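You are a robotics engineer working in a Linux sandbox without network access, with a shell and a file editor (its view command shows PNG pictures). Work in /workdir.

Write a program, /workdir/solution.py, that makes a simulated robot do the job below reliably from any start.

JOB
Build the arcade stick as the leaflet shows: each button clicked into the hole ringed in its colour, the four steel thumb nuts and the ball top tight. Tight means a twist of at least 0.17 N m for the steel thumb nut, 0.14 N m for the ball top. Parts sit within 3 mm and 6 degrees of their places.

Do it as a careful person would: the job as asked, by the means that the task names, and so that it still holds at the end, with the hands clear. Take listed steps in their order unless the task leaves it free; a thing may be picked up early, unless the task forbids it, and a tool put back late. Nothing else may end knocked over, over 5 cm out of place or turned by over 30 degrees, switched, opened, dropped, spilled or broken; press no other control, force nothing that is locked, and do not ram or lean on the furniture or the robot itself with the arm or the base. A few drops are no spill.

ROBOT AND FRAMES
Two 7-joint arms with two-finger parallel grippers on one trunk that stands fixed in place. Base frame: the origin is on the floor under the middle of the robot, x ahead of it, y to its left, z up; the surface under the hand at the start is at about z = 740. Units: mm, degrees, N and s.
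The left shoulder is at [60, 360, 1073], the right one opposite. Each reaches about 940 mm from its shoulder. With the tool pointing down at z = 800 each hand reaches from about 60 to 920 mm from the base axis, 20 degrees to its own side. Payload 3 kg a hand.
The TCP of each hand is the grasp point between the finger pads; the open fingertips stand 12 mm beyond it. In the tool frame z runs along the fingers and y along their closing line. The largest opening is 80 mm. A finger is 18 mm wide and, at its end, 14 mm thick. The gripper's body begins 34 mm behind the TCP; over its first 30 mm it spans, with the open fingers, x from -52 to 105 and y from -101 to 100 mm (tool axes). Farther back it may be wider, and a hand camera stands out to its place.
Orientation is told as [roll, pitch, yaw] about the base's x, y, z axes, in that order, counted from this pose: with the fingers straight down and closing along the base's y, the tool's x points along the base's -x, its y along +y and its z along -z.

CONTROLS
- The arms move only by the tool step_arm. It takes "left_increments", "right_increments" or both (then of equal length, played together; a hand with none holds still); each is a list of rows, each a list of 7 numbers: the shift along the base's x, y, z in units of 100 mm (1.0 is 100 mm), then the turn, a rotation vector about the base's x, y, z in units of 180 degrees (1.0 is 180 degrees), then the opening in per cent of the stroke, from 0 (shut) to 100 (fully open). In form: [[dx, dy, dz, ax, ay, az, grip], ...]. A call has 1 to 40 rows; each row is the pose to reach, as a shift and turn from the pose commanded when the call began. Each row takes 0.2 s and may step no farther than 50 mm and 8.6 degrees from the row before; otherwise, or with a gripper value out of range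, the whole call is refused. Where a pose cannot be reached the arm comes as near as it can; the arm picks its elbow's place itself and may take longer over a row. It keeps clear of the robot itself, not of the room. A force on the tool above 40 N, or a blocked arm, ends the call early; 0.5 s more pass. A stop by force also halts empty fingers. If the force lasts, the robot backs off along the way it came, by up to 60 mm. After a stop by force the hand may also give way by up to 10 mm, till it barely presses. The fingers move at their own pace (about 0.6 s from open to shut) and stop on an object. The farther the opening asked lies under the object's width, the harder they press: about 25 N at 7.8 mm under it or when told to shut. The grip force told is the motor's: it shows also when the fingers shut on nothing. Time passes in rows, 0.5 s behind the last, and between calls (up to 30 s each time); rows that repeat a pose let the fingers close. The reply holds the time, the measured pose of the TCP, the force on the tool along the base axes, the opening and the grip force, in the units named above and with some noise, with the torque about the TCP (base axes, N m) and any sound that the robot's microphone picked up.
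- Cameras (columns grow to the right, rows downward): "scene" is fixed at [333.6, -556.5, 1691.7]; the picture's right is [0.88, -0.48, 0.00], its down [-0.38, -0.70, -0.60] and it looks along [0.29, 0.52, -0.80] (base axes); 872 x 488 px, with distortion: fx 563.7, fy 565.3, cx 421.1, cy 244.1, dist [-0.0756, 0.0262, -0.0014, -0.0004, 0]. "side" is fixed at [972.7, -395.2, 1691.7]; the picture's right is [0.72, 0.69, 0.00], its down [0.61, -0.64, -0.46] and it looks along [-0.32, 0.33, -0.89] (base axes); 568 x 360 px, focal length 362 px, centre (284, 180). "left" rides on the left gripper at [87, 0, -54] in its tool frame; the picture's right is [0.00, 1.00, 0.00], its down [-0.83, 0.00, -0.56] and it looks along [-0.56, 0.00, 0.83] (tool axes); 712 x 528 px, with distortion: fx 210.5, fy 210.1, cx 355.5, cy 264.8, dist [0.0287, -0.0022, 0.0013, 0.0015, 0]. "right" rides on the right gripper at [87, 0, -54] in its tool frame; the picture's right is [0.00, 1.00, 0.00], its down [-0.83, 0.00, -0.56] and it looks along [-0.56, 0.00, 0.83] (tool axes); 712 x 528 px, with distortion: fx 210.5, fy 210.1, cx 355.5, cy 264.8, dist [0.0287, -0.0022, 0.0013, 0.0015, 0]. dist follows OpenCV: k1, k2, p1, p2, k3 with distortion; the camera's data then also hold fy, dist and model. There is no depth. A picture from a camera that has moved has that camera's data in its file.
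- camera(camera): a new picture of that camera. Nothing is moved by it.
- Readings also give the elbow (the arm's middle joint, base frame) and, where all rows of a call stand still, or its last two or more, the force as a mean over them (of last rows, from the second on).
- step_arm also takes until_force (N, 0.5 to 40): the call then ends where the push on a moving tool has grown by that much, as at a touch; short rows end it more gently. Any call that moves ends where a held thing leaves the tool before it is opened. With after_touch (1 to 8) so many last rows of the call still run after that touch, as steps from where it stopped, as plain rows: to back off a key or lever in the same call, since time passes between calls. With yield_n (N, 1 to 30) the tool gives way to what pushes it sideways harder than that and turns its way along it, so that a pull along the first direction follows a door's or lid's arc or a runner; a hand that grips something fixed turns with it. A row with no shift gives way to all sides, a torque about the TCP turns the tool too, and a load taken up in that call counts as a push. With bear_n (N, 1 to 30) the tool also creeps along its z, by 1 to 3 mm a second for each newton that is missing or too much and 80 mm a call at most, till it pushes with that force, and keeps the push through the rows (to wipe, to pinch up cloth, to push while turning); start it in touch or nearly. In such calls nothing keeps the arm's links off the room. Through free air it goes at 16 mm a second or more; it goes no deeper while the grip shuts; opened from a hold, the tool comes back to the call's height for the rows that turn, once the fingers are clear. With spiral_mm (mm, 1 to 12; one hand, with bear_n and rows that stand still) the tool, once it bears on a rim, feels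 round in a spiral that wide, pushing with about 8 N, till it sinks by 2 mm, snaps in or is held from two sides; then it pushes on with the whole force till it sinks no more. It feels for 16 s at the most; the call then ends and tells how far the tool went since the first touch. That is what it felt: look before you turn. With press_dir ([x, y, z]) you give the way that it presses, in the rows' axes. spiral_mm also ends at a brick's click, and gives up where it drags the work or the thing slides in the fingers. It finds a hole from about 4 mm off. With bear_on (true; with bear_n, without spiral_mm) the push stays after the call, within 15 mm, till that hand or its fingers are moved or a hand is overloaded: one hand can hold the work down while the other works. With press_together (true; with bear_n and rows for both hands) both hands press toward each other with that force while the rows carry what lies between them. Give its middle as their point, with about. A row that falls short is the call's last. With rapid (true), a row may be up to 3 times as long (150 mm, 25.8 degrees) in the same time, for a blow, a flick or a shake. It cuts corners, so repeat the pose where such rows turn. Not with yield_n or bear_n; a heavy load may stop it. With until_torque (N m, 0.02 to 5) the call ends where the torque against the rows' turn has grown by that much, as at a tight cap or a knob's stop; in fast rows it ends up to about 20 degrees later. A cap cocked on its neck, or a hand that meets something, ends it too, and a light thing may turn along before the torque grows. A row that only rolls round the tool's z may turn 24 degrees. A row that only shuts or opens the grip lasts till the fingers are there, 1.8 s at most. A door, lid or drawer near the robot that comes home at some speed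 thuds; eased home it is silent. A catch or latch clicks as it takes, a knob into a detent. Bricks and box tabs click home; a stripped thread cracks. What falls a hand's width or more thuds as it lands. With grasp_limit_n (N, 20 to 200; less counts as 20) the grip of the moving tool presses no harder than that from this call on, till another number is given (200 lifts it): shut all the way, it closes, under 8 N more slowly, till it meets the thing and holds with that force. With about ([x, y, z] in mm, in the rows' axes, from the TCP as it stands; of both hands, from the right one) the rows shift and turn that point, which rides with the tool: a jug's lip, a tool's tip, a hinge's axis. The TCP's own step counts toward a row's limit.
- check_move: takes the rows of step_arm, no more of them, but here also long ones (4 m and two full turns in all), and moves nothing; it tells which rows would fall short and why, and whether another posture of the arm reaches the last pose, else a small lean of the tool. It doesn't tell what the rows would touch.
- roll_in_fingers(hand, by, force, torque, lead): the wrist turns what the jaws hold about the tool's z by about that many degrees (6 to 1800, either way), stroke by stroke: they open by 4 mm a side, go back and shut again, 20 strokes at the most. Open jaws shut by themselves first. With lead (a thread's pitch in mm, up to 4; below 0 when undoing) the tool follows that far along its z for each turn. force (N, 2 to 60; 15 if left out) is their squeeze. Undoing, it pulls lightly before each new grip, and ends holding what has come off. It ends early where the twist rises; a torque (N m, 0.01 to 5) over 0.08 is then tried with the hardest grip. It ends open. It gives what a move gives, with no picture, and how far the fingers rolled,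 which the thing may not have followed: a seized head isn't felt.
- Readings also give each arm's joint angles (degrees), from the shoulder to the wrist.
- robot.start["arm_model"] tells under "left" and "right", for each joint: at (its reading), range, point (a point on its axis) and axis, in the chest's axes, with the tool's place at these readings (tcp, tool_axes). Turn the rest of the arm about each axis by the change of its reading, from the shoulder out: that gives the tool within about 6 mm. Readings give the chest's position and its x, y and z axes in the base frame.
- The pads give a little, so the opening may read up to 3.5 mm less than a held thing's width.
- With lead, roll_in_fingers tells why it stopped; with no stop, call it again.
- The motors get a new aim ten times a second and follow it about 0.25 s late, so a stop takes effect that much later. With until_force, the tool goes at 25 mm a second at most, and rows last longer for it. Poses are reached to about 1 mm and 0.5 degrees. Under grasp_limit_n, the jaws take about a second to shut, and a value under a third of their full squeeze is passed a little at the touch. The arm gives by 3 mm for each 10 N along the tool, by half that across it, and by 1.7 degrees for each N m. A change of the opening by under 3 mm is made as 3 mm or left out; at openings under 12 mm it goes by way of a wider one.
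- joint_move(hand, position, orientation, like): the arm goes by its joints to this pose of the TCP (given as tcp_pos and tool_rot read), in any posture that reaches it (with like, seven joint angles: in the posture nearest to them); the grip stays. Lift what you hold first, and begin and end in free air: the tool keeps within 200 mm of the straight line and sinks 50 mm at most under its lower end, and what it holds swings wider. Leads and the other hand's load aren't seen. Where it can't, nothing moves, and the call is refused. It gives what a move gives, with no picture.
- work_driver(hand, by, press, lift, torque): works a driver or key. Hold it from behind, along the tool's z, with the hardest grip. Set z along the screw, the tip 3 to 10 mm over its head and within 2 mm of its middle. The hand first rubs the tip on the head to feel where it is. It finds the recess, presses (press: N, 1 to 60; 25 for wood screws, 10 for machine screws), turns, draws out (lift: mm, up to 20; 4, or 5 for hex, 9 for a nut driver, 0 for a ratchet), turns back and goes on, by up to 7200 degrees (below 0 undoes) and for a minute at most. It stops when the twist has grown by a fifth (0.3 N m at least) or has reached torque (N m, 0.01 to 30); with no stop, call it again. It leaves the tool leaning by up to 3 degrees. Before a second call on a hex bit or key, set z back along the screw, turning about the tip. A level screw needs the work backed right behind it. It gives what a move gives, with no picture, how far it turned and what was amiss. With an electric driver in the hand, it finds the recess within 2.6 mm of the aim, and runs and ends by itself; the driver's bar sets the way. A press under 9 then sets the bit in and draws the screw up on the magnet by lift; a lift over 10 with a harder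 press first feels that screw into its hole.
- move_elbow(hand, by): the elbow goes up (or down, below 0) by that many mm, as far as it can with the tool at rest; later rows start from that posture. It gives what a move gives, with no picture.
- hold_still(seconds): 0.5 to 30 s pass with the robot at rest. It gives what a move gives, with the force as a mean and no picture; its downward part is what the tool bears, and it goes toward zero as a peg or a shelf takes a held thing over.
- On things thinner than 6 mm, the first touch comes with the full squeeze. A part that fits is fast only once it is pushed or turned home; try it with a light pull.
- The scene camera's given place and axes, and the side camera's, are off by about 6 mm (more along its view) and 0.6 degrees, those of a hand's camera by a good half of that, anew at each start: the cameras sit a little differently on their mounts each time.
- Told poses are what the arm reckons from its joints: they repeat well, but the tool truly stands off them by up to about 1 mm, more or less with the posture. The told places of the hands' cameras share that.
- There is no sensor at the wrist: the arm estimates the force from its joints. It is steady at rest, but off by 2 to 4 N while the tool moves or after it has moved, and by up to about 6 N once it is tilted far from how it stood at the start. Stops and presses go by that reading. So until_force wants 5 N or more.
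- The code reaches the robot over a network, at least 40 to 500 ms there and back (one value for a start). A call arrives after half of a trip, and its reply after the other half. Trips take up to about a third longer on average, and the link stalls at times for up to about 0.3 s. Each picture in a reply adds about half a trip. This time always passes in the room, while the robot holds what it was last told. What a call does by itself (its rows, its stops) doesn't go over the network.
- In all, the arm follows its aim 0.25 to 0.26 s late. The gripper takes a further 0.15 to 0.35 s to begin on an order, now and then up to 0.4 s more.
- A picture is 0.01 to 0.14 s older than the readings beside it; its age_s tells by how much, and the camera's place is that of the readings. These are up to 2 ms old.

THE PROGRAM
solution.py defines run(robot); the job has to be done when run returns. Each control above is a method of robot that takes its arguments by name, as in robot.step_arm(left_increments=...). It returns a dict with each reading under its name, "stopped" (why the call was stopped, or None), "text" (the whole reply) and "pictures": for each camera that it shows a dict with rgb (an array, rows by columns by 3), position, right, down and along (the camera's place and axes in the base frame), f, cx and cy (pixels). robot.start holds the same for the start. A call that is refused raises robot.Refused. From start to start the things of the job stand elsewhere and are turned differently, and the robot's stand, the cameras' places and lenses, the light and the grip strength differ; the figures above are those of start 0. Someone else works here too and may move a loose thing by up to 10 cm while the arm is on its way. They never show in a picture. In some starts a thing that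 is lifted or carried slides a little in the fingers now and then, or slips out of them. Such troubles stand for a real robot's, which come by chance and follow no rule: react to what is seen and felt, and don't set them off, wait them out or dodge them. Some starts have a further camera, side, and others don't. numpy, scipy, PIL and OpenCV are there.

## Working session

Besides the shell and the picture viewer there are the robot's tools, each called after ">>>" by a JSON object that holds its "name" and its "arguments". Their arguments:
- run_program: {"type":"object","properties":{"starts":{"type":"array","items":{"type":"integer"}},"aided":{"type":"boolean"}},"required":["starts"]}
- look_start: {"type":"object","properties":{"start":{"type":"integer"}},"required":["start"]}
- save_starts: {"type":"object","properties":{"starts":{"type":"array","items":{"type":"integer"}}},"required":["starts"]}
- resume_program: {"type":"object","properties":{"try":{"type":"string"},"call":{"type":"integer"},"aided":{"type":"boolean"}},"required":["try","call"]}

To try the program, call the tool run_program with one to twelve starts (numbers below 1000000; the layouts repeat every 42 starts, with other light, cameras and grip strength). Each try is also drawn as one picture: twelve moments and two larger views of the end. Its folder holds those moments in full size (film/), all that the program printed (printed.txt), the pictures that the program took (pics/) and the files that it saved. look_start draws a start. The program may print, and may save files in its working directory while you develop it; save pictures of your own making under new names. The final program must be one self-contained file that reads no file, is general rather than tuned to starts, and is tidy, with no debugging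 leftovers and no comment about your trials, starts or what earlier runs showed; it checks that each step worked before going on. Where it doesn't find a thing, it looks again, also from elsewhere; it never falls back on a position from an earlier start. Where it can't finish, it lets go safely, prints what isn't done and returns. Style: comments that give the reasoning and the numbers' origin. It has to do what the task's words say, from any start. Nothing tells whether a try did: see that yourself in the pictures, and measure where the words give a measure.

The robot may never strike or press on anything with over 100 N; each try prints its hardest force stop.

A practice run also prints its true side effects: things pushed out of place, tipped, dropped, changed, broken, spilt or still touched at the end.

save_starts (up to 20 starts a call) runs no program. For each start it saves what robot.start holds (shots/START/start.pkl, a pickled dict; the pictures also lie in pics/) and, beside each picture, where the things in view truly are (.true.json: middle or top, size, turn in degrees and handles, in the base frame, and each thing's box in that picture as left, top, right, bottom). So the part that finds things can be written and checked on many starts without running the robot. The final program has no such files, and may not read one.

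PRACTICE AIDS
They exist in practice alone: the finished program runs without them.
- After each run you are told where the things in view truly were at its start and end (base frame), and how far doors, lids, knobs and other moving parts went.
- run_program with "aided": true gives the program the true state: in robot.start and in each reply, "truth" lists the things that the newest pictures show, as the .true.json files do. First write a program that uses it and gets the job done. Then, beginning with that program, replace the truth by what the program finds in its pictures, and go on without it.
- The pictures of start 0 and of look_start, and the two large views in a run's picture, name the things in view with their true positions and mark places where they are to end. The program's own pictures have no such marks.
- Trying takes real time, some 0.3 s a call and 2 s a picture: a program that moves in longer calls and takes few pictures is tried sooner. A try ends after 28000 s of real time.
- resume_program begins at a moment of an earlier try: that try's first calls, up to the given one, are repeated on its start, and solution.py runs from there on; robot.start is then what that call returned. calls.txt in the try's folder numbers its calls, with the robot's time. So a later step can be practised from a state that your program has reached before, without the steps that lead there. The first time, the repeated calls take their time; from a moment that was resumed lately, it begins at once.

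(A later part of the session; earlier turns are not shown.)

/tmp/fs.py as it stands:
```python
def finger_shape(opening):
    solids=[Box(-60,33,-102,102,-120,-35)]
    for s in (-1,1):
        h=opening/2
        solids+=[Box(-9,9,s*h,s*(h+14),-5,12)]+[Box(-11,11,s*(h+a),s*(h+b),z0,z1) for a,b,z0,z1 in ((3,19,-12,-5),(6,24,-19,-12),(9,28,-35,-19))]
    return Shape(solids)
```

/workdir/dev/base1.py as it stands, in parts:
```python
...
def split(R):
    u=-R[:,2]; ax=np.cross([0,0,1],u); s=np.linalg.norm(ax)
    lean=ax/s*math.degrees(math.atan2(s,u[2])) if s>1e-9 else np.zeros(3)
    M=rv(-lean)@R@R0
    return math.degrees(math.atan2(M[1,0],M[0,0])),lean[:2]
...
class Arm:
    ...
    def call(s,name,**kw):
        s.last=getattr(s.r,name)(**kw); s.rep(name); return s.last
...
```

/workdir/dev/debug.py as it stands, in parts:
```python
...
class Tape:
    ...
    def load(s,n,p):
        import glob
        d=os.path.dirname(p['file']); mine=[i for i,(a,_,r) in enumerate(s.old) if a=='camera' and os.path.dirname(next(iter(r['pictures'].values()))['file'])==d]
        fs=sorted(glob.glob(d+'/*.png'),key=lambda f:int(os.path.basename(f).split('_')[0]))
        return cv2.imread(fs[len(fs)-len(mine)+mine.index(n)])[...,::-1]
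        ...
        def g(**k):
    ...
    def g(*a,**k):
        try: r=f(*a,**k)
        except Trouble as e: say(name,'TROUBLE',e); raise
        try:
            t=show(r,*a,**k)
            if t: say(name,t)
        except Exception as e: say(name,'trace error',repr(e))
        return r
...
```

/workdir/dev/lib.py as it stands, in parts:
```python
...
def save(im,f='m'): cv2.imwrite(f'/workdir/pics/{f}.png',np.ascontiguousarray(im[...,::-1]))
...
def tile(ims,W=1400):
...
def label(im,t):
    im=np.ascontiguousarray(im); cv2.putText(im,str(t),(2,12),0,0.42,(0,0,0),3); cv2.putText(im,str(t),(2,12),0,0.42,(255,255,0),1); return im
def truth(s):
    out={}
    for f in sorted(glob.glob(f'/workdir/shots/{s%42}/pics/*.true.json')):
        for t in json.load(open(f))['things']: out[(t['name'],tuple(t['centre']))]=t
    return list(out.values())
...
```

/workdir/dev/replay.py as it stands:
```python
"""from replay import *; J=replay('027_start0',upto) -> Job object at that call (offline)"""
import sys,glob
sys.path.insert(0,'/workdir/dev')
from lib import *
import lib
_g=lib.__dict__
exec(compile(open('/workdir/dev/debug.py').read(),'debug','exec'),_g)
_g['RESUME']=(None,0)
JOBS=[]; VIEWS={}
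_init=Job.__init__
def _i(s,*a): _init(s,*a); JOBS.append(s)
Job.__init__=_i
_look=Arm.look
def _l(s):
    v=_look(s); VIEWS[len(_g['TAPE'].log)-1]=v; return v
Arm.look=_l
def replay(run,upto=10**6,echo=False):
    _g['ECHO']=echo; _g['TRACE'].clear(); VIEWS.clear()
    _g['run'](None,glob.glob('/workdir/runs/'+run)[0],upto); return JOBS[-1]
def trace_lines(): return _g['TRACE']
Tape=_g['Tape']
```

```bash
cd /workdir/runs; for s in 0 5 41 7; do echo == $s; cut -c1-260 033_start$s/trace.txt | grep -v '^  ' | head -70; done
```

```text
== 0
44 80s take_stock panel 639,320 0.82; ball t 829,-311 1.00; board 815,66 0.90; red bu 701,-300 0.82; red bu 657,-134 0.76; thumb  502,-60 0.75; blue b 521,-290 0.74; thumb  431,-186 0.72; blue b 830,-247 0.72; lever 779,167 0.71; washer 797,-54 0.65; yellow 66
44 80s survey case (645.3,50.3,739.9) y-90.0 t0.1 mounts [ 90.14   2.93 -57.26][ 0.19 -0.15  0.44] [ 81.33  -2.07 -47.11][ 0.04 -0.3   0.02]
44 80s best_grasp board mounting=True none
45 80s best_grasp board mounting=False left cost 5.9 w63.1 at (801.5,61.9,772.9) y157.2 t10.0 to (419.6,23.6,760.3) y-113.1 t19.3
48 113s follow (815.1,66.2,754.4) y73.3 t19.1 0.94 True
50 117s follow (815.4,66.3,753.8) y73.1 t20.7 0.87 True
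53 122s touch left 0.2 (802.5,62.0,772.4) y157.2 t9.9 F[-1.3  1.6  0.9]  
55 124s pick ok
59 140s touch left 6.4 (419.1,23.6,759.0) y-112.9 t19.4 F[-1.8 -0.4  1. ] stop 
60 142s put_down ok
61 142s best_grasp board mounting=True left cost 1.9 w34.9 at (415.5,40.7,752.6) y163.3 t0.0 to (640.3,5.3,766.5) y-90.0 t0.1
64 148s follow (415.6,43.8,739.9) y159.4 t0.0 0.92 False
64 148s pick ok
65 148s best_grasp board mounting=True left cost 2.0 w34.9 at (415.6,43.8,752.5) y159.4 t0.0 to (640.3,5.3,766.5) y-90.0 t0.1
68 153s follow (415.5,44.0,739.9) y159.3 t0.0 1.00 True
70 156s follow (415.7,43.9,739.6) y159.3 t1.4 0.93 True
73 163s touch left 0.8 (416.1,43.8,753.0) y159.3 t1.2 F[-1.  -0.8  1.6]  
75 165s fit_held [ 0.06  0.06 13.74] [ 0.18  0.22 -0.09] 0.68 w34.9 f25.2
75 165s pick ok
78 172s fit_held [ 0.06  0.06 13.69] [0.16 0.31 0.05] 0.70 w34.9 f25.1
78 172s locate (644.8,49.1,740.4) y-90.0 t0.0
80 176s fit_held [ 0.1   0.1  13.67] [ 0.16  0.25 -0.26] 0.70 w34.9 f25.0
80 176s locate (644.7,49.0,740.3) y-90.0 t0.0
82 181s touch left 2.2 (639.7,4.0,767.2) y-90.4 t0.7 F[-1.3 -0.2  3.8]  
82 181s lower ok
86 187s locate (644.6,48.9,740.2) y-90.0 t0.0
86 187s mount ok
87 187s best_grasp lever mounting=True left cost 0.8 w8.8 at (779.2,167.2,801.7) y-63.0 t0.1 to (640.5,124.9,808.2) y-60.0 t0.0
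90 193s follow (780.6,166.3,739.4) y87.0 t0.1 0.79 True
92 196s follow (780.7,166.3,739.6) y87.0 t0.1 0.69 True
94 203s touch left 0.0 (780.5,166.4,801.6) y-63.2 t0.4 F[-1.3  1.   0.5]  
96 206s fit_held [-0.06  0.47 62.54] [   0.11    0.13 -150.27] 0.54 w8.8 f25.1
96 206s pick ok
99 211s fit_held [-0.23  0.39 62.51] [   0.12    0.12 -150.36] 0.47 w8.8 f25.1
99 211s locate (645.1,49.1,740.0) y-90.0 t0.0
101 215s fit_held [-0.41  0.38 62.47] [   0.13    0.12 -150.1 ] 0.59 w8.8 f25.1
101 215s locate (645.1,49.2,740.2) y-90.0 t0.0
104 222s touch left 2.0 (640.8,125.3,807.7) y-60.6 t0.2 F[-0.1  1.3  4.5]  
104 222s lower ok
108 228s locate (645.0,49.3,740.1) y-90.0 t0.0
108 228s mount ok
109 228s best_grasp panel mounting=True left cost 1.0 w20.2 at (639.9,315.0,774.8) y50.5 t0.2 to (640.0,48.3,794.6) y-34.4 t0.0
112 235s follow (640.2,321.4,766.3) y-5.0 t0.2 0.85 True
114 239s follow (640.3,321.3,766.2) y-5.0 t0.2 0.87 True
117 245s touch left -0.6 (641.0,315.3,774.1) y50.3 t0.2 F[-0.4  0.1  0.1]  
119 247s fit_held [-4.22  3.48  8.56] [ 0.41 -0.29 57.85] 1.00 w20.2 f25.2
119 247s pick ok
122 254s fit_held [-4.13  3.45  8.55] [ 0.4  -0.27 57.84] 0.97 w20.2 f24.7
122 254s locate (644.9,49.4,740.1) y-89.8 t0.0
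124 258s fit_held [-4.29  3.75  8.58] [ 0.04 -0.72 57.8 ] 0.22 w20.1 f25.3
124 258s mount TROUBLE the panel has shifted in the fingers
128 268s touch left 18.2 (408.7,38.3,758.8) y-32.2 t0.5 F[-1.6  1.6  1. ] stop 
129 270s put_down ok
152 311s take_stock ball t 829,-311 1.00; red bu 701,-300 0.82; red bu 657,-134 0.76; thumb  502,-60 0.75; blue b 521,-290 0.74; thumb  431,-186 0.72; blue b 830,-247 0.72; washer 797,-54 0.65; yellow 667,-228 0.64; sleeve 745,-237 0.62; yellow 597,-256 0.60; 
174 358s take_stock ball t 829,-311 1.00; red bu 701,-300 0.82; red bu 657,-134 0.76; thumb  502,-60 0.75; blue b 521,-290 0.74; thumb  431,-186 0.72; blue b 830,-247 0.72; washer 797,-54 0.65; yellow 667,-228 0.64; sleeve 745,-237 0.62; yellow 597,-256 0.60; 
196 403s take_stock ball t 829,-311 1.00; red bu 701,-300 0.82; red bu 657,-134 0.76; blue b 521,-290 0.74; thumb  431,-186 0.72; blue b 830,-247 0.72; washer 797,-54 0.65; yellow 667,-228 0.64; sleeve 745,-237 0.62; yellow 597,-256 0.60; black  799,-128 0.59;
218 446s take_stock ball t 829,-311 1.00; red bu 701,-300 0.82; red bu 657,-134 0.76; blue b 521,-290 0.74; thumb  431,-186 0.72; blue b 830,-247 0.72; washer 797,-54 0.65; yellow 667,-228 0.64; sleeve 745,-237 0.62; yellow 597,-256 0.60; black  799,-128 0.59;
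218 446s mount TROUBLE no loose panel is to be seen
241 495s take_stock ball t 829,-311 1.00; red bu 701,-300 0.82; red bu 657,-134 0.76; blue b 521,-290 0.74; thumb  431,-186 0.72; blue b 830,-247 0.72; washer 797,-54 0.65; yellow 667,-228 0.64; sleeve 745,-237 0.62; yellow 597,-256 0.60; black  799,-128 0.59;
251 521s mount TROUBLE the right arm was stopped on its way: the arm fell short
273 557s take_stock ball t 829,-311 1.00; red bu 701,-300 0.82; red bu 657,-134 0.76; blue b 521,-290 0.74; thumb  431,-186 0.72; blue b 830,-247 0.72; washer 797,-54 0.65; yellow 667,-228 0.64; sleeve 745,-237 0.62; yellow 597,-256 0.60; black  799,-128 0.59;
== 5
44 78s take_stock panel 682,315 0.84; board 796,20 0.98; ball t 802,-220 0.94; thumb  634,-365 0.92; red bu 936,-346 0.82; red bu 819,-434 0.79; sleeve 827,-156 0.73; black  567,-418 0.72; thumb  633,-191 0.70; lever 748,185 0.69; thumb  438,-285 0.68; blue b 
44 78s survey case (644.7,0.5,739.5) y-89.9 t0.2 mounts [ 87.26   0.72 -55.94][ 0.32  0.13 -0.3 ] [ 80.31  -0.31 -49.53][ 0.08  0.02 -0.27]
44 78s best_grasp board mounting=True none
44 78s best_grasp board mounting=False none
44 78s best_grasp board mounting=False none
44 78s mount TROUBLE there is no way to grasp the board
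68 149s take_stock panel 682,315 0.84; board 796,20 0.98; ball t 802,-220 0.94; thumb  634,-365 0.92; red bu 936,-346 0.82; red bu 819,-434 0.79; sleeve 827,-156 0.73; black  567,-418 0.72; thumb  633,-191 0.70; lever 748,185 0.69; thumb  438,-285 0.68; blue b
68 149s best_grasp board mounting=True none
68 149s best_grasp board mounting=False none
68 149s best_grasp board mounting=False none
68 149s mount TROUBLE there is no way to grasp the board
91 208s take_stock panel 682,315 0.84; board 796,20 0.98; ball t 802,-220 0.94; thumb  634,-365 0.92; red bu 936,-346 0.82; red bu 819,-434 0.79; sleeve 827,-156 0.73; black  567,-418 0.72; thumb  633,-191 0.70; lever 748,185 0.69; thumb  438,-285 0.68; blue b
91 208s best_grasp board mounting=True none
91 208s best_grasp board mounting=False none
91 208s best_grasp board mounting=False none
91 208s mount TROUBLE there is no way to grasp the board
114 265s take_stock panel 682,315 0.84; board 796,20 0.98; ball t 802,-220 0.94; thumb  634,-365 0.92; red bu 936,-346 0.82; red bu 819,-434 0.79; sleeve 827,-156 0.73; black  567,-418 0.72; thumb  633,-191 0.70; lever 748,185 0.69; thumb  438,-285 0.68; blue 
== 41
44 75s take_stock panel 538,281 0.78; ball t 825,-356 0.91; thumb  547,-373 0.78; thumb  625,-418 0.72; white  647,-345 0.70; lever 755,152 0.67; red bu 713,-214 0.60; blue b 390,17 0.58; thumb  527,-228 0.56; blue b 377,-283 0.53; sleeve 611,-255 0.47; black 
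67 130s take_stock panel 538,281 0.78; ball t 825,-356 0.91; lever 755,152 0.67; blue b 377,-283 0.53; sleeve 611,-255 0.47; red bu 707,-216 0.83; red bu 657,-278 0.74; black  368,-224 0.64; board 715,-133 0.62; thumb  765,-212 0.59; yellow 438,-188 0.59; thum
67 130s survey case (594.9,0.9,740.0) y-90.4 t0.1 mounts [ 81.88   0.68 -53.28][-1.06 -0.42  0.09] [ 88.44   0.5  -52.41][-0.59  0.11  0.47]
68 130s can_follow NO right hand would fall short: row 16, 17, 18, 19, 20 (row 16: the arm would meet the other arm; short by 59.0 mm and 8.0 
68 130s best_grasp washer mounting=False none
69 130s can_follow NO right hand would fall short: row 30, 31, 32, 33, 34, 35, 36, 37, 38, 39 (row 30: the arm would meet the other arm; short
70 130s can_follow NO right hand would fall short: row 17, 18, 19, 20, 21 (row 17: the arm would meet the other arm; short by 55.0 mm and 12.0
71 130s can_follow NO right hand would fall short: row 17, 18, 19, 20, 21 (row 17: the arm would meet the other arm; short by 57.0 mm and 13.0
72 130s can_follow NO right hand would fall short: row 16, 17, 18, 19, 20, 21 (row 16: the arm would meet the other arm; short by 22.0 mm and 
73 130s can_follow NO right hand would fall short: row 30, 31, 32, 33, 34, 35, 36, 37, 38, 39 (row 30: the arm would meet the other arm; short
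74 130s can_follow NO right hand would fall short: row 17, 18, 19, 20, 21 (row 17: the arm would meet the other arm; short by 55.0 mm and 13.0
75 130s can_follow NO right hand would fall short: row 17, 18, 19, 20, 21, 22 (row 17: the arm would meet the other arm; short by 29.0 mm and 
76 130s can_follow NO right hand would fall short: row 18, 19, 20, 21, 22, 23 (row 18: the arm would meet the other arm; short by 42.0 mm and 
77 130s can_follow NO right hand would fall short: row 30, 31, 32, 33, 34, 35, 36, 37, 38, 39 (row 30: the arm would meet the other arm; short
78 130s can_follow NO right hand would fall short: row 17, 18, 19, 20, 21, 22 (row 17: the arm would meet the other arm; short by 27.0 mm and 
79 130s can_follow NO right hand would fall short: row 18, 19, 20, 21, 22, 23 (row 18: the arm would meet the other arm; short by 45.0 mm and 
80 130s can_follow NO right hand would fall short: row 31, 32, 33, 34, 35, 36, 37, 38, 39 (row 31: the arm would meet the other arm; short by 
81 130s can_follow NO right hand would fall short: row 30, 31, 32, 33, 34, 35, 36, 37, 38, 39 (row 30: the arm would meet the other arm; short
82 130s can_follow NO right hand would fall short: row 18, 19, 20, 21, 22, 23 (row 18: the arm would meet the other arm; short by 46.0 mm and 
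83 130s can_follow NO right hand would fall short: row 30, 31, 32, 33, 34, 35, 36, 37, 38, 39 (row 30: the arm would meet the other arm; short
84 130s can_follow NO right hand would fall short: row 30, 31, 32, 33, 34, 35, 36, 37, 38, 39 (row 30: the arm would meet the other arm; short
85 130s can_follow NO right hand would fall short: row 30, 31, 32, 33, 34, 35, 36, 37, 38 (row 30: the arm would meet the other arm; short by 
86 130s can_follow NO right hand would fall short: row 17, 18, 19, 20, 21, 22 (row 17: the arm would meet the other arm; short by 32.0 mm and 
87 130s can_follow NO right hand would fall short: row 18, 19, 20, 21, 22, 23 (row 18: the arm would meet the other arm; short by 43.0 mm and 
88 130s can_follow NO right hand would fall short: row 16, 17, 18, 19, 20, 21 (row 16: the arm would meet the other arm; short by 21.0 mm and 
89 130s can_follow NO right hand would fall short: row 16, 17, 18, 19, 20 (row 16: the arm would meet the other arm; short by 45.0 mm and 10.0
90 130s can_follow NO right hand would fall short: row 30, 31, 32, 33, 34, 35, 36, 37, 38, 39 (row 30: the arm would meet the other arm; short
91 130s can_follow NO right hand would fall short: row 17, 18, 19, 20, 21 (row 17: the arm would meet the other arm; short by 53.0 mm and 12.0
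92 130s can_follow NO right hand would fall short: row 18, 19, 20, 21, 22, 23 (row 18: the arm would meet the other arm; short by 42.0 mm and 
93 130s can_follow NO right hand would fall short: row 17, 18, 19, 20, 21 (row 17: the arm would meet the other arm; short by 56.0 mm and 13.0
94 130s can_follow NO right hand would fall short: row 30, 31, 32, 33, 34, 35, 36, 37, 38, 39 (row 30: the arm would meet the other arm; short
95 130s can_follow NO right hand would fall short: row 16, 17, 18, 19, 20 (row 16: the arm would meet the other arm; short by 48.0 mm and 10.0
96 130s can_follow NO right hand would fall short: row 30, 31, 32, 33, 34, 35, 36, 37, 38, 39 (row 30: the arm would meet the other arm; short
97 130s can_follow NO right hand would fall short: row 17, 18, 19, 20, 21 (row 17: the arm would meet the other arm; short by 51.0 mm and 12.0
98 130s can_follow NO right hand would fall short: row 30, 31, 32, 33, 34, 35, 36, 37, 38, 39 (row 30: the arm would meet the other arm; short
99 130s can_follow NO right hand would fall short: row 17, 18, 19, 20, 21, 22 (row 17: the arm would meet the other arm; short by 34.0 mm and 
100 130s can_follow NO right hand would fall short: row 18, 19, 20, 21, 22, 23 (row 18: the arm would meet the other arm; short by 45.0 mm and 
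101 130s can_follow NO right hand would fall short: row 17, 18, 19, 20, 21, 22 (row 17: the arm would meet the other arm; short by 27.0 mm and 
102 130s can_follow NO right hand would fall short: row 30, 31, 32, 33, 34, 35, 36, 37, 38, 39 (row 30: the arm would meet the other arm; short
103 130s can_follow NO right hand would fall short: row 16, 17, 18, 19, 20 (row 16: the arm would meet the other arm; short by 51.0 mm and 11.0
104 130s can_follow NO right hand would fall short: row 30, 31, 32, 33, 34, 35, 36, 37, 38, 39 (row 30: the arm would meet the other arm; short
105 130s can_follow NO right hand would fall short: row 16, 17, 18, 19, 20 (row 16: the arm would meet the other arm; short by 56.0 mm and 12.0
106 130s can_follow NO right hand would fall short: row 16, 17, 18, 19, 20 (row 16: the arm would meet the other arm; short by 41.0 mm and 9.0 
107 130s can_follow NO right hand would fall short: row 16, 17, 18, 19, 20 (row 16: the arm would meet the other arm; short by 47.0 mm and 10.0
108 130s can_follow NO right hand would fall short: row 17, 18, 19, 20, 21, 22 (row 17: the arm would meet the other arm; short by 26.0 mm and 
109 130s can_follow NO right hand would fall short: row 30, 31, 32, 33, 34, 35, 36, 37, 38, 39 (row 30: the arm would meet the other arm; short
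110 130s can_follow NO right hand would fall short: row 17, 18, 19, 20, 21, 22 (row 17: the arm would meet the other arm; short by 33.0 mm and 
111 130s can_follow NO right hand would fall short: row 17, 18, 19, 20, 21 (row 17: the arm would meet the other arm; short by 54.0 mm and 12.0
112 130s can_follow NO right hand would fall short: row 30, 31, 32, 33, 34, 35, 36, 37, 38, 39 (row 30: the arm would meet the other arm; short
113 130s can_follow NO right hand would fall short: row 16, 17, 18, 19, 20 (row 16: the arm would meet the other arm; short by 51.0 mm and 11.0
114 130s can_follow NO right hand would fall short: row 30, 31, 32, 33, 34, 35, 36, 37, 38, 39 (row 30: the arm would meet the other arm; short
115 130s can_follow NO right hand would fall short: row 30, 31, 32, 33, 34, 35, 36, 37, 38, 39 (row 30: the arm would meet the other arm; short
116 130s can_follow NO right hand would fall short: row 16, 17, 18, 19, 20 (row 16: the arm would meet the other arm; short by 59.0 mm and 13.0
117 130s can_follow NO right hand would fall short: row 31, 32, 33, 34, 35, 36, 37, 38, 39 (row 31: the arm would meet the other arm; short by 
118 130s can_follow NO right hand would fall short: row 16, 17, 18, 19, 20 (row 16: the arm would meet the other arm; short by 54.0 mm and 12.0
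119 130s can_follow NO right hand would fall short: row 16, 17, 18, 19, 20 (row 16: the arm would meet the other arm; short by 34.0 mm and 8.0 
120 130s can_follow NO right hand would fall short: row 30, 31, 32, 33, 34, 35, 36, 37, 38 (row 30: the arm would meet the other arm; short by 
121 130s can_follow NO right hand would fall short: row 30, 31, 32, 33, 34, 35, 36, 37, 38, 39 (row 30: the arm would meet the other arm; short
122 130s can_follow NO right hand would fall short: row 16, 17, 18, 19, 20 (row 16: the arm would meet the other arm; short by 57.0 mm and 12.0
123 130s can_follow NO right hand would fall short: row 18, 19, 20, 21, 22, 23 (row 18: the arm would meet the other arm; short by 38.0 mm and 
124 130s can_follow NO right hand would fall short: row 30, 31, 32, 33, 34, 35, 36, 37, 38, 39 (row 30: the arm would meet the other arm; short
125 130s can_follow NO right hand would fall short: row 30, 31, 32, 33, 34, 35, 36, 37, 38, 39 (row 30: the arm would meet the other arm; short
126 130s can_follow NO right hand would fall short: row 30, 31, 32, 33, 34, 35, 36, 37, 38, 39 (row 30: the arm would meet the other arm; short
127 130s can_follow NO right hand would fall short: row 31, 32, 33, 34, 35, 36, 37, 38, 39 (row 31: the arm would meet the other arm; short by 
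128 130s can_follow NO right hand would fall short: row 16, 17, 18, 19, 20 (row 16: the arm would meet the other arm; short by 33.0 mm and 7.0 
129 130s can_follow NO right hand would fall short: row 17, 18, 19, 20, 21, 22 (row 17: the arm would meet the other arm; short by 24.0 mm and 
130 130s can_follow NO right hand would fall short: row 30, 31, 32, 33, 34, 35, 36, 37, 38, 39 (row 30: the arm would meet the other arm; short
131 130s can_follow NO right hand would fall short: row 17, 18, 19, 20, 21, 22 (row 17: the arm would meet the other arm; short by 27.0 mm and 
132 130s can_follow NO right hand would fall short: row 30, 31, 32, 33, 34, 35, 36, 37, 38, 39 (row 30: the arm would meet the other arm; short
133 130s can_follow NO right hand would fall short: row 16, 17, 18, 19, 20 (row 16: the arm would meet the other arm; short by 43.0 mm and 9.0 
== 7
44 66s take_stock panel 626,171 0.79; ball t 621,-379 0.99; thumb  551,-264 0.77; blue b 435,-373 0.75; yellow 431,-290 0.73; lever 751,30 0.71; yellow 568,-505 0.70; blue b 383,-144 0.69; red bu 587,-318 0.68; washer 733,-231 0.66; red bu 453,-203 0.65; sleev
44 66s survey case (595.4,-99.3,739.8) y-90.1 t0.1 mounts [ 87.63  -1.45 -56.95][ 0.28 -0.16 -0.08] [ 84.02  -1.82 -50.36][-0.13 -0.26  0.11]
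44 66s best_grasp washer mounting=False none
45 66s best_grasp board mounting=False right cost 3.3 w34.4 at (745.8,-283.6,772.6) y111.2 t1.8 to (366.8,-17.7,755.6) y111.2 t2.0
49 107s follow (743.3,-265.1,756.8) y-88.2 t0.7 0.92 True
51 110s follow (743.5,-265.2,755.7) y-88.5 t1.9 0.83 True
54 114s touch left 0.1 (745.4,-282.6,771.8) y110.9 t1.8 F[-0.1  0.4  0.9]  
56 116s pick ok
60 127s touch left 23.7 (367.5,-17.4,771.3) y111.3 t1.6 F[-0.6 -0.7  0.4] stop 
61 128s put_down ok
62 128s best_grasp board mounting=True right cost 1.8 w34.9 at (366.3,0.0,752.6) y91.8 t0.0 to (590.3,-144.3,766.4) y89.9 t0.1
65 132s follow (366.6,-4.0,740.1) y-88.5 t0.0 0.30 True
67 135s follow (366.6,-4.0,740.1) y-88.5 t0.0 0.21 False
67 135s pick ok
68 135s best_grasp board mounting=True right cost 1.3 w34.9 at (365.4,0.5,768.6) y92.3 t0.8 to (590.3,-144.3,766.4) y89.9 t0.1
71 140s follow (365.4,0.4,756.2) y-87.9 t0.8 0.70 True
73 143s follow (365.3,0.3,755.8) y-87.9 t1.4 0.64 True
76 148s touch left -0.4 (365.1,0.4,768.0) y92.0 t1.6 F[-0.3 -0.3  1. ]  
78 150s fit_held [ 0.63  0.03 12.25] [   0.04   -0.2  -179.8 ] 0.54 w34.8 f45.3
78 150s pick ok
81 155s fit_held [ 0.62  0.03 12.22] [   0.4    -0.4  -179.83] 0.54 w34.8 f44.9
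81 155s locate (594.6,-99.6,739.7) y-90.0 t0.0
83 159s fit_held [ 1.02 -0.18 12.22] [   3.48   -0.46 -179.56] 0.63 w34.8 f45.1
83 159s locate (594.3,-99.6,739.7) y-90.0 t0.0
86 162s touch left 16.9 (589.0,-143.6,779.8) y90.0 t2.4 F[ 0.9 -1.6  2.1] stop 
90 166s touch left 16.7 (589.7,-144.0,779.6) y90.5 t2.3 F[-0.6 -1.4  1. ] stop 
94 170s touch left 17.0 (588.1,-143.7,779.9) y90.5 t2.3 F[-0.3  0.6  0.6] stop 
98 174s touch left 17.2 (589.2,-142.7,780.1) y90.5 t2.3 F[-0.4  0.   0. ] stop 
102 178s touch left 17.2 (589.3,-142.3,780.1) y90.5 t2.3 F[ 0.5 -0.4  1.1] stop 
106 182s touch left 17.1 (590.9,-143.3,780.0) y90.5 t2.3 F[-0.6 -0.1  1. ] stop 
110 186s touch left 16.4 (590.3,-144.6,779.4) y90.5 t1.7 F[ 0.1 -0.7  1.3] stop 
114 190s touch left 16.9 (589.3,-144.2,779.8) y90.5 t2.4 F[0.5 0.  1.9] stop 
118 194s touch left 16.7 (588.1,-144.9,779.7) y90.5 t2.4 F[ 0.  -0.5  2. ] stop 
122 198s touch left 16.9 (587.7,-143.8,779.8) y90.5 t2.1 F[ 1.4 -0.3  1.2] stop 
126 202s touch left 17.1 (588.0,-142.4,780.0) y90.5 t2.1 F[1.  0.8 1.4] stop 
130 206s touch left 17.3 (588.0,-142.2,780.2) y90.2 t2.5 F[1.1 0.  1.5] stop 
133 209s touch left 17.3 (589.3,-141.9,780.2) y90.7 t2.0 F[0.6 0.3 0.7] stop 
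137 212s touch left 17.4 (589.8,-142.4,780.3) y90.1 t2.3 F[0.  0.2 0.8] stop 
141 216s touch left 17.3 (590.1,-142.9,780.2) y90.7 t2.4 F[0.2 1.  1.5] stop 
145 220s touch left 16.6 (591.8,-144.2,779.6) y90.2 t2.3 F[ 0.  -0.1  1. ] stop 
149 224s touch left 16.7 (589.7,-144.6,779.7) y90.5 t2.2 F[-0.1 -0.5  2.1] stop 
150 225s lower TROUBLE the board does not go in
150 225s mount TROUBLE the board does not go in
154 235s touch left 19.9 (364.2,2.1,764.1) y90.6 t2.2 F[0.6 0.3 1.7] stop 
155 237s put_down ok
177 264s take_stock panel 626,171 0.79; ball t 621,-379 0.99; thumb  551,-264 0.77; blue b 435,-373 0.75; yellow 431,-290 0.73; lever 751,30 0.71; yellow 568,-505 0.70; blue b 383,-144 0.69; red bu 587,-318 0.68; red bu 453,-203 0.65; sleeve 777,-421 0.65; bla
177 264s best_grasp washer mounting=False none
177 264s best_grasp board mounting=False none
177 264s best_grasp board mounting=False none
177 264s mount TROUBLE there is no way to grasp the board
183 302s Traceback (most recent call last):
<run_path>.Trouble: the right arm was stopped on its way: the arm fell short
```

View /workdir/runs/033_start7/film.png

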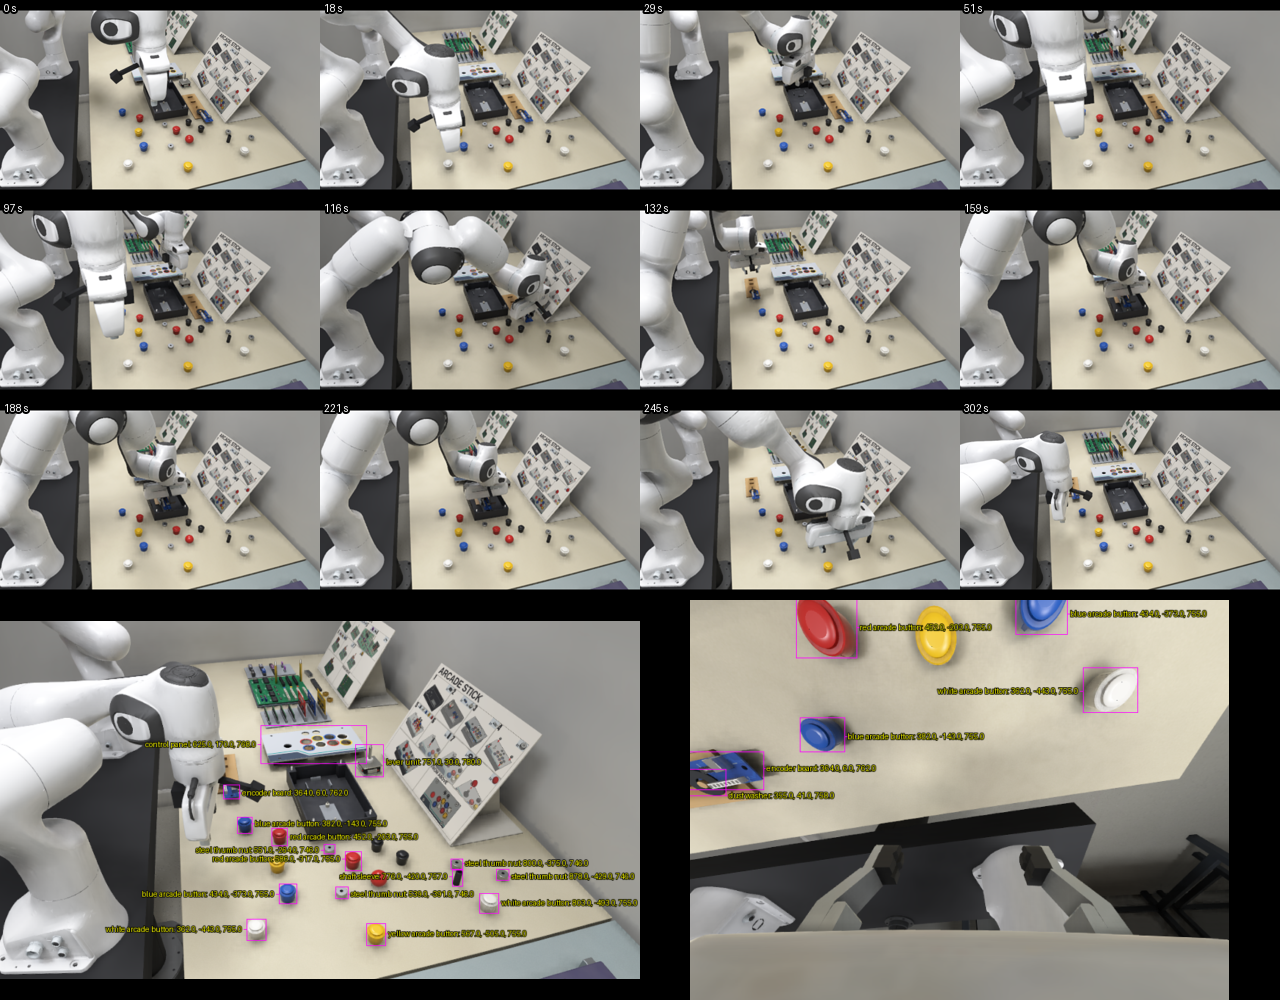

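```bash
cd /workdir/dev; cat > v1.py <<'E'
import sys,glob,pickle,cv2,numpy as np
# usage: v1.py run call[:x0,y0,x1,y1] ...   shows pictures (turned upright) of those calls
from lib import *
def pics(run):
    d=glob.glob('/workdir/runs/'+run)[0]; log=pickle.load(open(d+'/log.pkl','rb'))
    cams=[i for i,(a,_,r) in enumerate(log) if a=='camera' and d.split('/')[-1] in d and os.path.dirname(next(iter(r['pictures'].values()))['file'])==os.path.dirname(next(iter([r for a,_,r in log if a=='camera'][-1]['pictures'].values()))['file'])]
    fs=sorted(glob.glob(d+'/pics/*.png'),key=lambda f:int(os.path.basename(f).split('_')[0]))
    return dict(zip(cams,fs[len(fs)-len(cams):]))
import os
if __name__=='__main__':
    P=pics(sys.argv[1]); ims=[]; k=float(os.environ.get('K',1.5)); box=os.environ.get('BOX','180,130,540,420')
    for a in sys.argv[2:]:
        c,_,b=a.partition(':'); c=int(c); c=min(P,key=lambda i:abs(i-c)+0.1*(i>c))
        x0,y0,x1,y1=map(int,(b or box).split(',')); im=cv2.imread(P[c])[...,::-1][::-1,::-1]
        im=(255*(im[y0:y1,x0:x1]/255.)**0.75).astype(np.uint8)
        ims.append(label(cv2.resize(im,None,fx=k,fy=k,interpolation=cv2.INTER_CUBIC),c))
    save(tile(ims,int(os.environ.get('W',1400))))
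E
BOX=150,80,560,420 K=1.65 python3 v1.py 033_start7 49 51 56 65 67 73
```

```text
(no output)
```

View /workdir/pics/m.png

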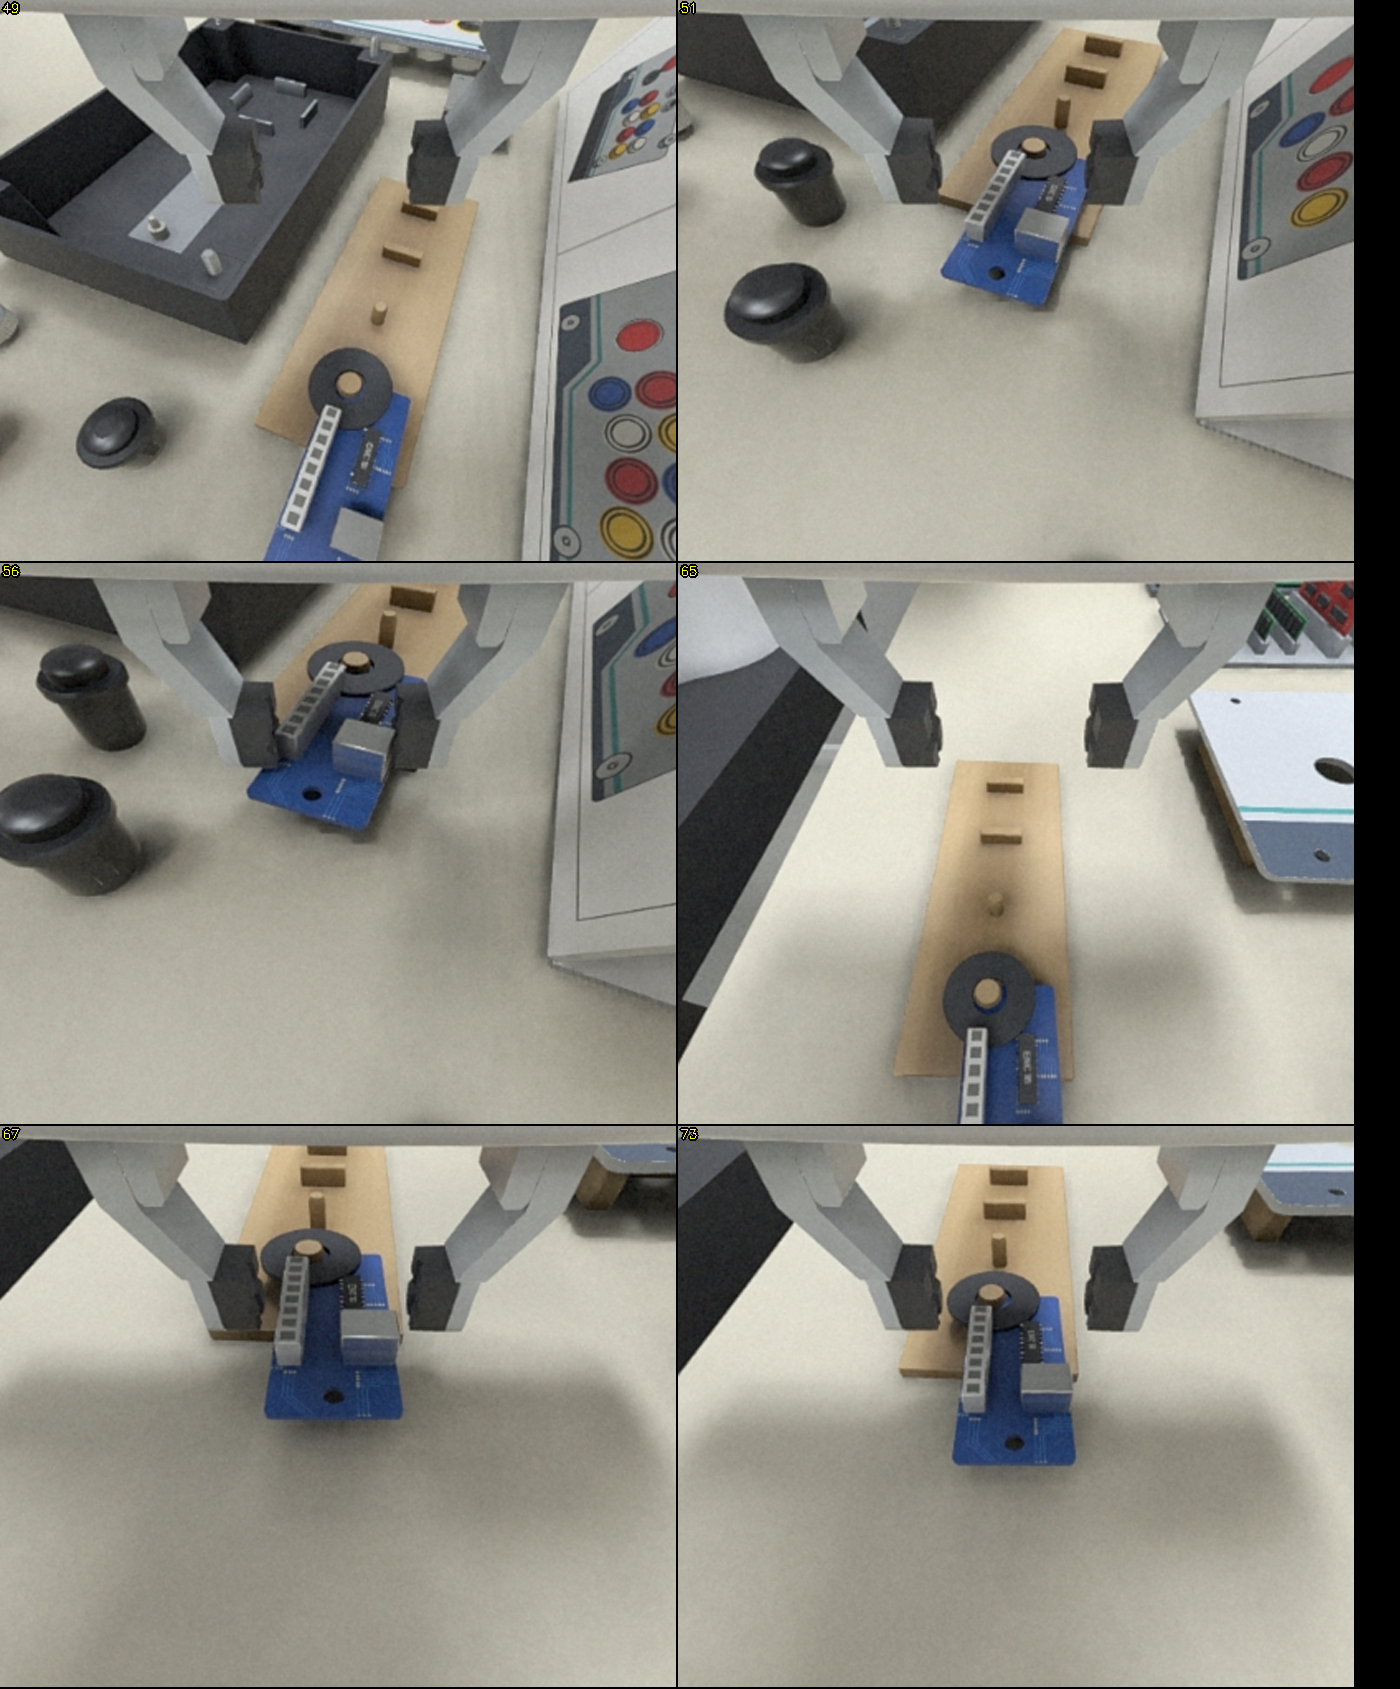

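```bash
cd /workdir/dev; cat t4.py | head -40; cat > t.py <<'E'
from lib import *
for s in range(42):
    T=truth(s); g=lambda n:next((t for t in T if n in t['name']),None)
    b,w,sl=g('board'),g('washer'),g('sleeve')
    if b and w:
        d=np.array(w['centre'])-b['centre']; a=math.radians(b['turn'] if 'turn' in b else b['yaw'])
        loc=(d[0]*math.cos(a)+d[1]*math.sin(a),-d[0]*math.sin(a)+d[1]*math.cos(a))
        print(s,'board',b['centre'],b['size'],round(math.degrees(a)),'washer',w['centre'],w['size'],'in board',np.round(loc), 'sleeve',sl and sl['centre'])
    else: print(s,b and b['centre'],w and w['centre'])
E
python3 -c "
from lib import *
print(truth(7)[0])"; python3 t.py
```

```text
from replay import *
def all_views(run):
    """views of a logged run, by call number, uncalibrated"""
    d=glob.glob('/workdir/runs/'+run)[0]; tape=Tape(None,d,10**6); st=tape.old[0][2]; V={}; tint={}; last=st
    M={h:inverse(told_tool(st,h))@camera_pose(st['pictures'][h]) for h in ('left','right')}
    for i,(n,k,r) in enumerate(tape.old):
        if 'left_tcp_pos' in r: last=r
        if n=='camera' and k['camera'] in M:
            yield i,k['camera'],(lambda i=i,h=k['camera'],last=last:(lambda pic:View(pic,camera_pose(pic)@inverse(M[h]),M[h],last[h+'_grip_width'],tint.get(h)))(tape.fill(i)['pictures'][h])),tint
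def survey_views(run,n=21):
    if run.startswith('025'): V,M=loadviews(glob.glob('/workdir/runs/'+run)[0])
    else:
        V=[]
        for i,h,f,tint in itertools.islice(all_views(run),n if run>'033' else 18):
            v=f(); tint[h]=v.table_tint; v.hand=h; v.call=i; V.append(v)
    case=find_parts([v for v in V if v.hand=='right'][:6],[CASE])[0]
    for h in ('left','right'): calibrate([v for v in V if v.hand==h][::-1],case.pose)
    return V,examine(CASE,case.pose,V)
if __name__=='__main__':
  ims=[]
  for run in sys.argv[1:]:
    s=int(run.split('start')[1]); V,case=survey_views(run); t=[t for t in truth(s) if t['name']=='encoder board'][0]
    t0=time.time(); plan=Plan(V); F=sorted([examine(BOARD,p,V,7,[case]) for p in guesses(BOARD,plan,[case])],key=lambda p:-p.score)
    print(run,t['centre'],t['yaw'],t['tilt'],f'{time.time()-t0:.1f}s')
    for p in F[:2]: print('   ',pp(p.pose@shift(0,0,6)),round(p.score,2))
    for v in best_views(V,F[0],[case])[:2]: ims.append(label(draw(v,visible_outline(BOARD.shape,F[0].pose,v)[0],k=3,pad=8),run))
  save(tile(ims))
{'name': 'lever unit', 'centre': [751.0, 30.0, 780.0], 'size': [56.0, 56.0, 81.0], 'yaw': -176.0, 'tilt': 0, 'foot_top_z': [740.0, 821.0], 'box': [187, 232, 218, 275]}
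0 board [819.0, 66.0, 759.0] [80.0, 36.0, 12.0] 74 washer [798.0, -54.0, 757.0] [38.0, 38.0, 2.0] in board [-121.  -13.] sleeve [745.0, -236.0, 757.0]
1 board [741.0, 94.0, 758.0] [80.0, 36.0, 12.0] -10 washer [763.0, -23.0, 757.0] [38.0, 38.0, 2.0] in board [  42. -111.] sleeve [661.0, -65.0, 757.0]
2 board [737.0, 100.0, 761.0] [80.0, 36.0, 12.0] -94 washer [729.0, -10.0, 757.0] [38.0, 38.0, 2.0] in board [110.  -0.] sleeve [764.0, -177.0, 757.0]
3 board [757.0, 30.0, 759.0] [80.0, 36.0, 12.0] 179 washer [754.0, -52.0, 757.0] [38.0, 38.0, 2.0] in board [ 2. 82.] sleeve [661.0, -117.0, 757.0]
4 board [747.0, -74.0, 756.0] [80.0, 36.0, 12.0] -159 washer [745.0, -50.0, 760.0] [38.0, 38.0, 2.0] in board [ -7. -23.] sleeve [513.0, -171.0, 757.0]
5 board [796.0, 19.0, 761.0] [80.0, 36.0, 12.0] -92 washer [793.0, -92.0, 757.0] [38.0, 38.0, 2.0] in board [111.   1.] sleeve [828.0, -156.0, 757.0]
6 board [747.0, 10.0, 761.0] [80.0, 36.0, 12.0] -90 washer [747.0, -101.0, 757.0] [38.0, 38.0, 2.0] in board [111.  -0.] sleeve [449.0, 52.0, 757.0]
7 board [744.0, -265.0, 762.0] [80.0, 36.0, 12.0] -88 washer [734.0, -230.0, 758.0] [38.0, 38.0, 2.0] in board [-35.  -9.] sleeve [776.0, -420.0, 757.0]
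8 board [733.0, 18.0, 761.0] [80.0, 36.0, 12.0] -88 washer [737.0, -93.0, 757.0] [38.0, 38.0, 2.0] in board [111.   0.] sleeve [764.0, 83.0, 757.0]
9 board [755.0, 96.0, 759.0] [80.0, 36.0, 12.0] 52 washer [737.0, -28.0, 757.0] [38.0, 38.0, 2.0] in board [-109.  -62.] sleeve [641.0, 268.0, 757.0]
10 board [711.0, 23.0, 757.0] [80.0, 36.0, 12.0] 93 washer [734.0, -109.0, 757.0] [38.0, 38.0, 2.0] in board [-133.  -16.] sleeve [758.0, 46.0, 763.0]
11 board [745.0, 0.0, 761.0] [80.0, 36.0, 12.0] -90 washer [745.0, -111.0, 757.0] [38.0, 38.0, 2.0] in board [111.  -0.] sleeve [701.0, 4.0, 757.0]
12 board [724.0, -104.0, 746.0] [80.0, 36.0, 12.0] -97 washer [734.0, 6.0, 757.0] [38.0, 38.0, 2.0] in board [-110.   -3.] sleeve [897.0, -195.0, 757.0]
13 board [739.0, -128.0, 764.0] [80.0, 36.0, 12.0] -70 washer [741.0, -87.0, 758.0] [38.0, 38.0, 2.0] in board [-38.  16.] sleeve [706.0, 104.0, 757.0]
14 board [740.0, 4.0, 761.0] [80.0, 36.0, 12.0] -85 washer [751.0, -106.0, 757.0] [38.0, 38.0, 2.0] in board [111.   1.] sleeve [685.0, -246.0, 757.0]
15 board [723.0, -12.0, 757.0] [80.0, 36.0, 12.0] -85 washer [757.0, -135.0, 757.0] [38.0, 38.0, 2.0] in board [125.  23.] sleeve [697.0, -89.0, 757.0]
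16 board [745.0, -32.0, 757.0] [80.0, 36.0, 12.0] -167 washer [760.0, -180.0, 757.0] [38.0, 38.0, 2.0] in board [ 19. 148.] sleeve [491.0, -272.0, 757.0]
17 board [740.0, 59.0, 761.0] [80.0, 36.0, 12.0] -89 washer [741.0, -52.0, 757.0] [38.0, 38.0, 2.0] in board [111.  -1.] sleeve [522.0, -165.0, 757.0]
18 board [801.0, -44.0, 750.0] [80.0, 36.0, 12.0] 145 washer [811.0, -1.0, 760.0] [38.0, 38.0, 2.0] in board [ 16. -41.] sleeve [707.0, 269.0, 757.0]
19 board [689.0, -194.0, 746.0] [80.0, 36.0, 12.0] -130 washer [795.0, -61.0, 757.0] [38.0, 38.0, 2.0] in board [-170.   -4.] sleeve [696.0, -109.0, 757.0]
20 board [786.0, -244.0, 750.0] [80.0, 36.0, 12.0] 174 washer [798.0, -207.0, 760.0] [38.0, 38.0, 2.0] in board [ -8. -38.] sleeve [722.0, -496.0, 757.0]
21 board [762.0, 36.0, 761.0] [80.0, 36.0, 12.0] -95 washer [752.0, -75.0, 757.0] [38.0, 38.0, 2.0] in board [111.  -0.] sleeve [731.0, -234.0, 757.0]
22 board [750.0, -37.0, 761.0] [80.0, 36.0, 12.0] -88 washer [755.0, -148.0, 757.0] [38.0, 38.0, 2.0] in board [111.   1.] sleeve [630.0, 176.0, 757.0]
23 board [740.0, 47.0, 761.0] [80.0, 36.0, 12.0] -92 washer [736.0, -64.0, 757.0] [38.0, 38.0, 2.0] in board [111.  -0.] sleeve [729.0, 240.0, 757.0]
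24 board [733.0, 61.0, 759.0] [80.0, 36.0, 12.0] 3 washer [739.0, -62.0, 757.0] [38.0, 38.0, 2.0] in board [  -0. -123.] sleeve [812.0, -287.0, 757.0]
25 board [736.0, -7.0, 761.0] [80.0, 36.0, 12.0] -89 washer [738.0, -118.0, 757.0] [38.0, 38.0, 2.0] in board [111.   0.] sleeve [792.0, 104.0, 757.0]
26 board [753.0, -11.0, 761.0] [80.0, 36.0, 12.0] -86 washer [761.0, -122.0, 757.0] [38.0, 38.0, 2.0] in board [111.   0.] sleeve [765.0, 193.0, 757.0]
27 board [757.0, -194.0, 746.0] [80.0, 36.0, 12.0] -68 washer [734.0, -121.0, 757.0] [38.0, 38.0, 2.0] in board [-76.   6.] sleeve [756.0, -383.0, 757.0]
28 board [742.0, 134.0, 761.0] [80.0, 36.0, 12.0] -2 washer [754.0, 2.0, 757.0] [38.0, 38.0, 2.0] in board [  17. -132.] sleeve [882.0, -191.0, 757.0]
29 board [796.0, -115.0, 757.0] [80.0, 36.0, 12.0] -159 washer [800.0, -66.0, 757.0] [38.0, 38.0, 2.0] in board [-21. -44.] sleeve [785.0, -250.0, 757.0]
30 board [762.0, -25.0, 759.0] [80.0, 36.0, 12.0] 64 washer [745.0, -111.0, 757.0] [38.0, 38.0, 2.0] in board [-85. -22.] sleeve [764.0, -306.0, 757.0]
31 board [752.0, -59.0, 759.0] [80.0, 36.0, 12.0] -177 washer [749.0, -158.0, 757.0] [38.0, 38.0, 2.0] in board [ 8. 99.] sleeve [622.0, -387.0, 757.0]
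32 board [742.0, 34.0, 760.0] [80.0, 36.0, 12.0] 18 washer [730.0, -106.0, 757.0] [38.0, 38.0, 2.0] in board [ -55. -129.] sleeve [768.0, -36.0, 763.0]
33 board [776.0, -177.0, 749.0] [80.0, 36.0, 12.0] -71 washer [745.0, -111.0, 757.0] [38.0, 38.0, 2.0] in board [-72.  -8.] sleeve [458.0, 6.0, 757.0]
34 board [727.0, 6.0, 752.0] [80.0, 36.0, 12.0] -81 washer [757.0, -46.0, 757.0] [38.0, 38.0, 2.0] in board [56. 21.] sleeve [648.0, -148.0, 757.0]
35 board [762.0, 59.0, 761.0] [80.0, 36.0, 12.0] -89 washer [764.0, -52.0, 757.0] [38.0, 38.0, 2.0] in board [111.   0.] sleeve [561.0, -284.0, 757.0]
36 board [797.0, 6.0, 761.0] [80.0, 36.0, 12.0] 50 washer [803.0, -106.0, 757.0] [38.0, 38.0, 2.0] in board [-82. -77.] sleeve [867.0, -386.0, 757.0]
37 board [741.0, 51.0, 761.0] [80.0, 36.0, 12.0] 157 washer [729.0, -35.0, 757.0] [38.0, 38.0, 2.0] in board [-23.  84.] sleeve [641.0, -138.0, 757.0]
38 board [747.0, 119.0, 761.0] [80.0, 36.0, 12.0] -84 washer [759.0, 8.0, 757.0] [38.0, 38.0, 2.0] in board [112.   0.] sleeve [433.0, 73.0, 757.0]
39 board [850.0, -30.0, 761.0] [80.0, 36.0, 12.0] 151 washer [845.0, -161.0, 757.0] [38.0, 38.0, 2.0] in board [-59. 117.] sleeve [836.0, -471.0, 757.0]
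40 board [745.0, -78.0, 757.0] [80.0, 36.0, 12.0] 7 washer [741.0, -150.0, 757.0] [38.0, 38.0, 2.0] in board [-13. -71.] sleeve [371.0, -252.0, 757.0]
41 board [720.0, -136.0, 752.0] [80.0, 36.0, 12.0] -91 washer [750.0, -122.0, 757.0] [38.0, 38.0, 2.0] in board [-15.  30.] sleeve [609.0, -260.0, 757.0]
```

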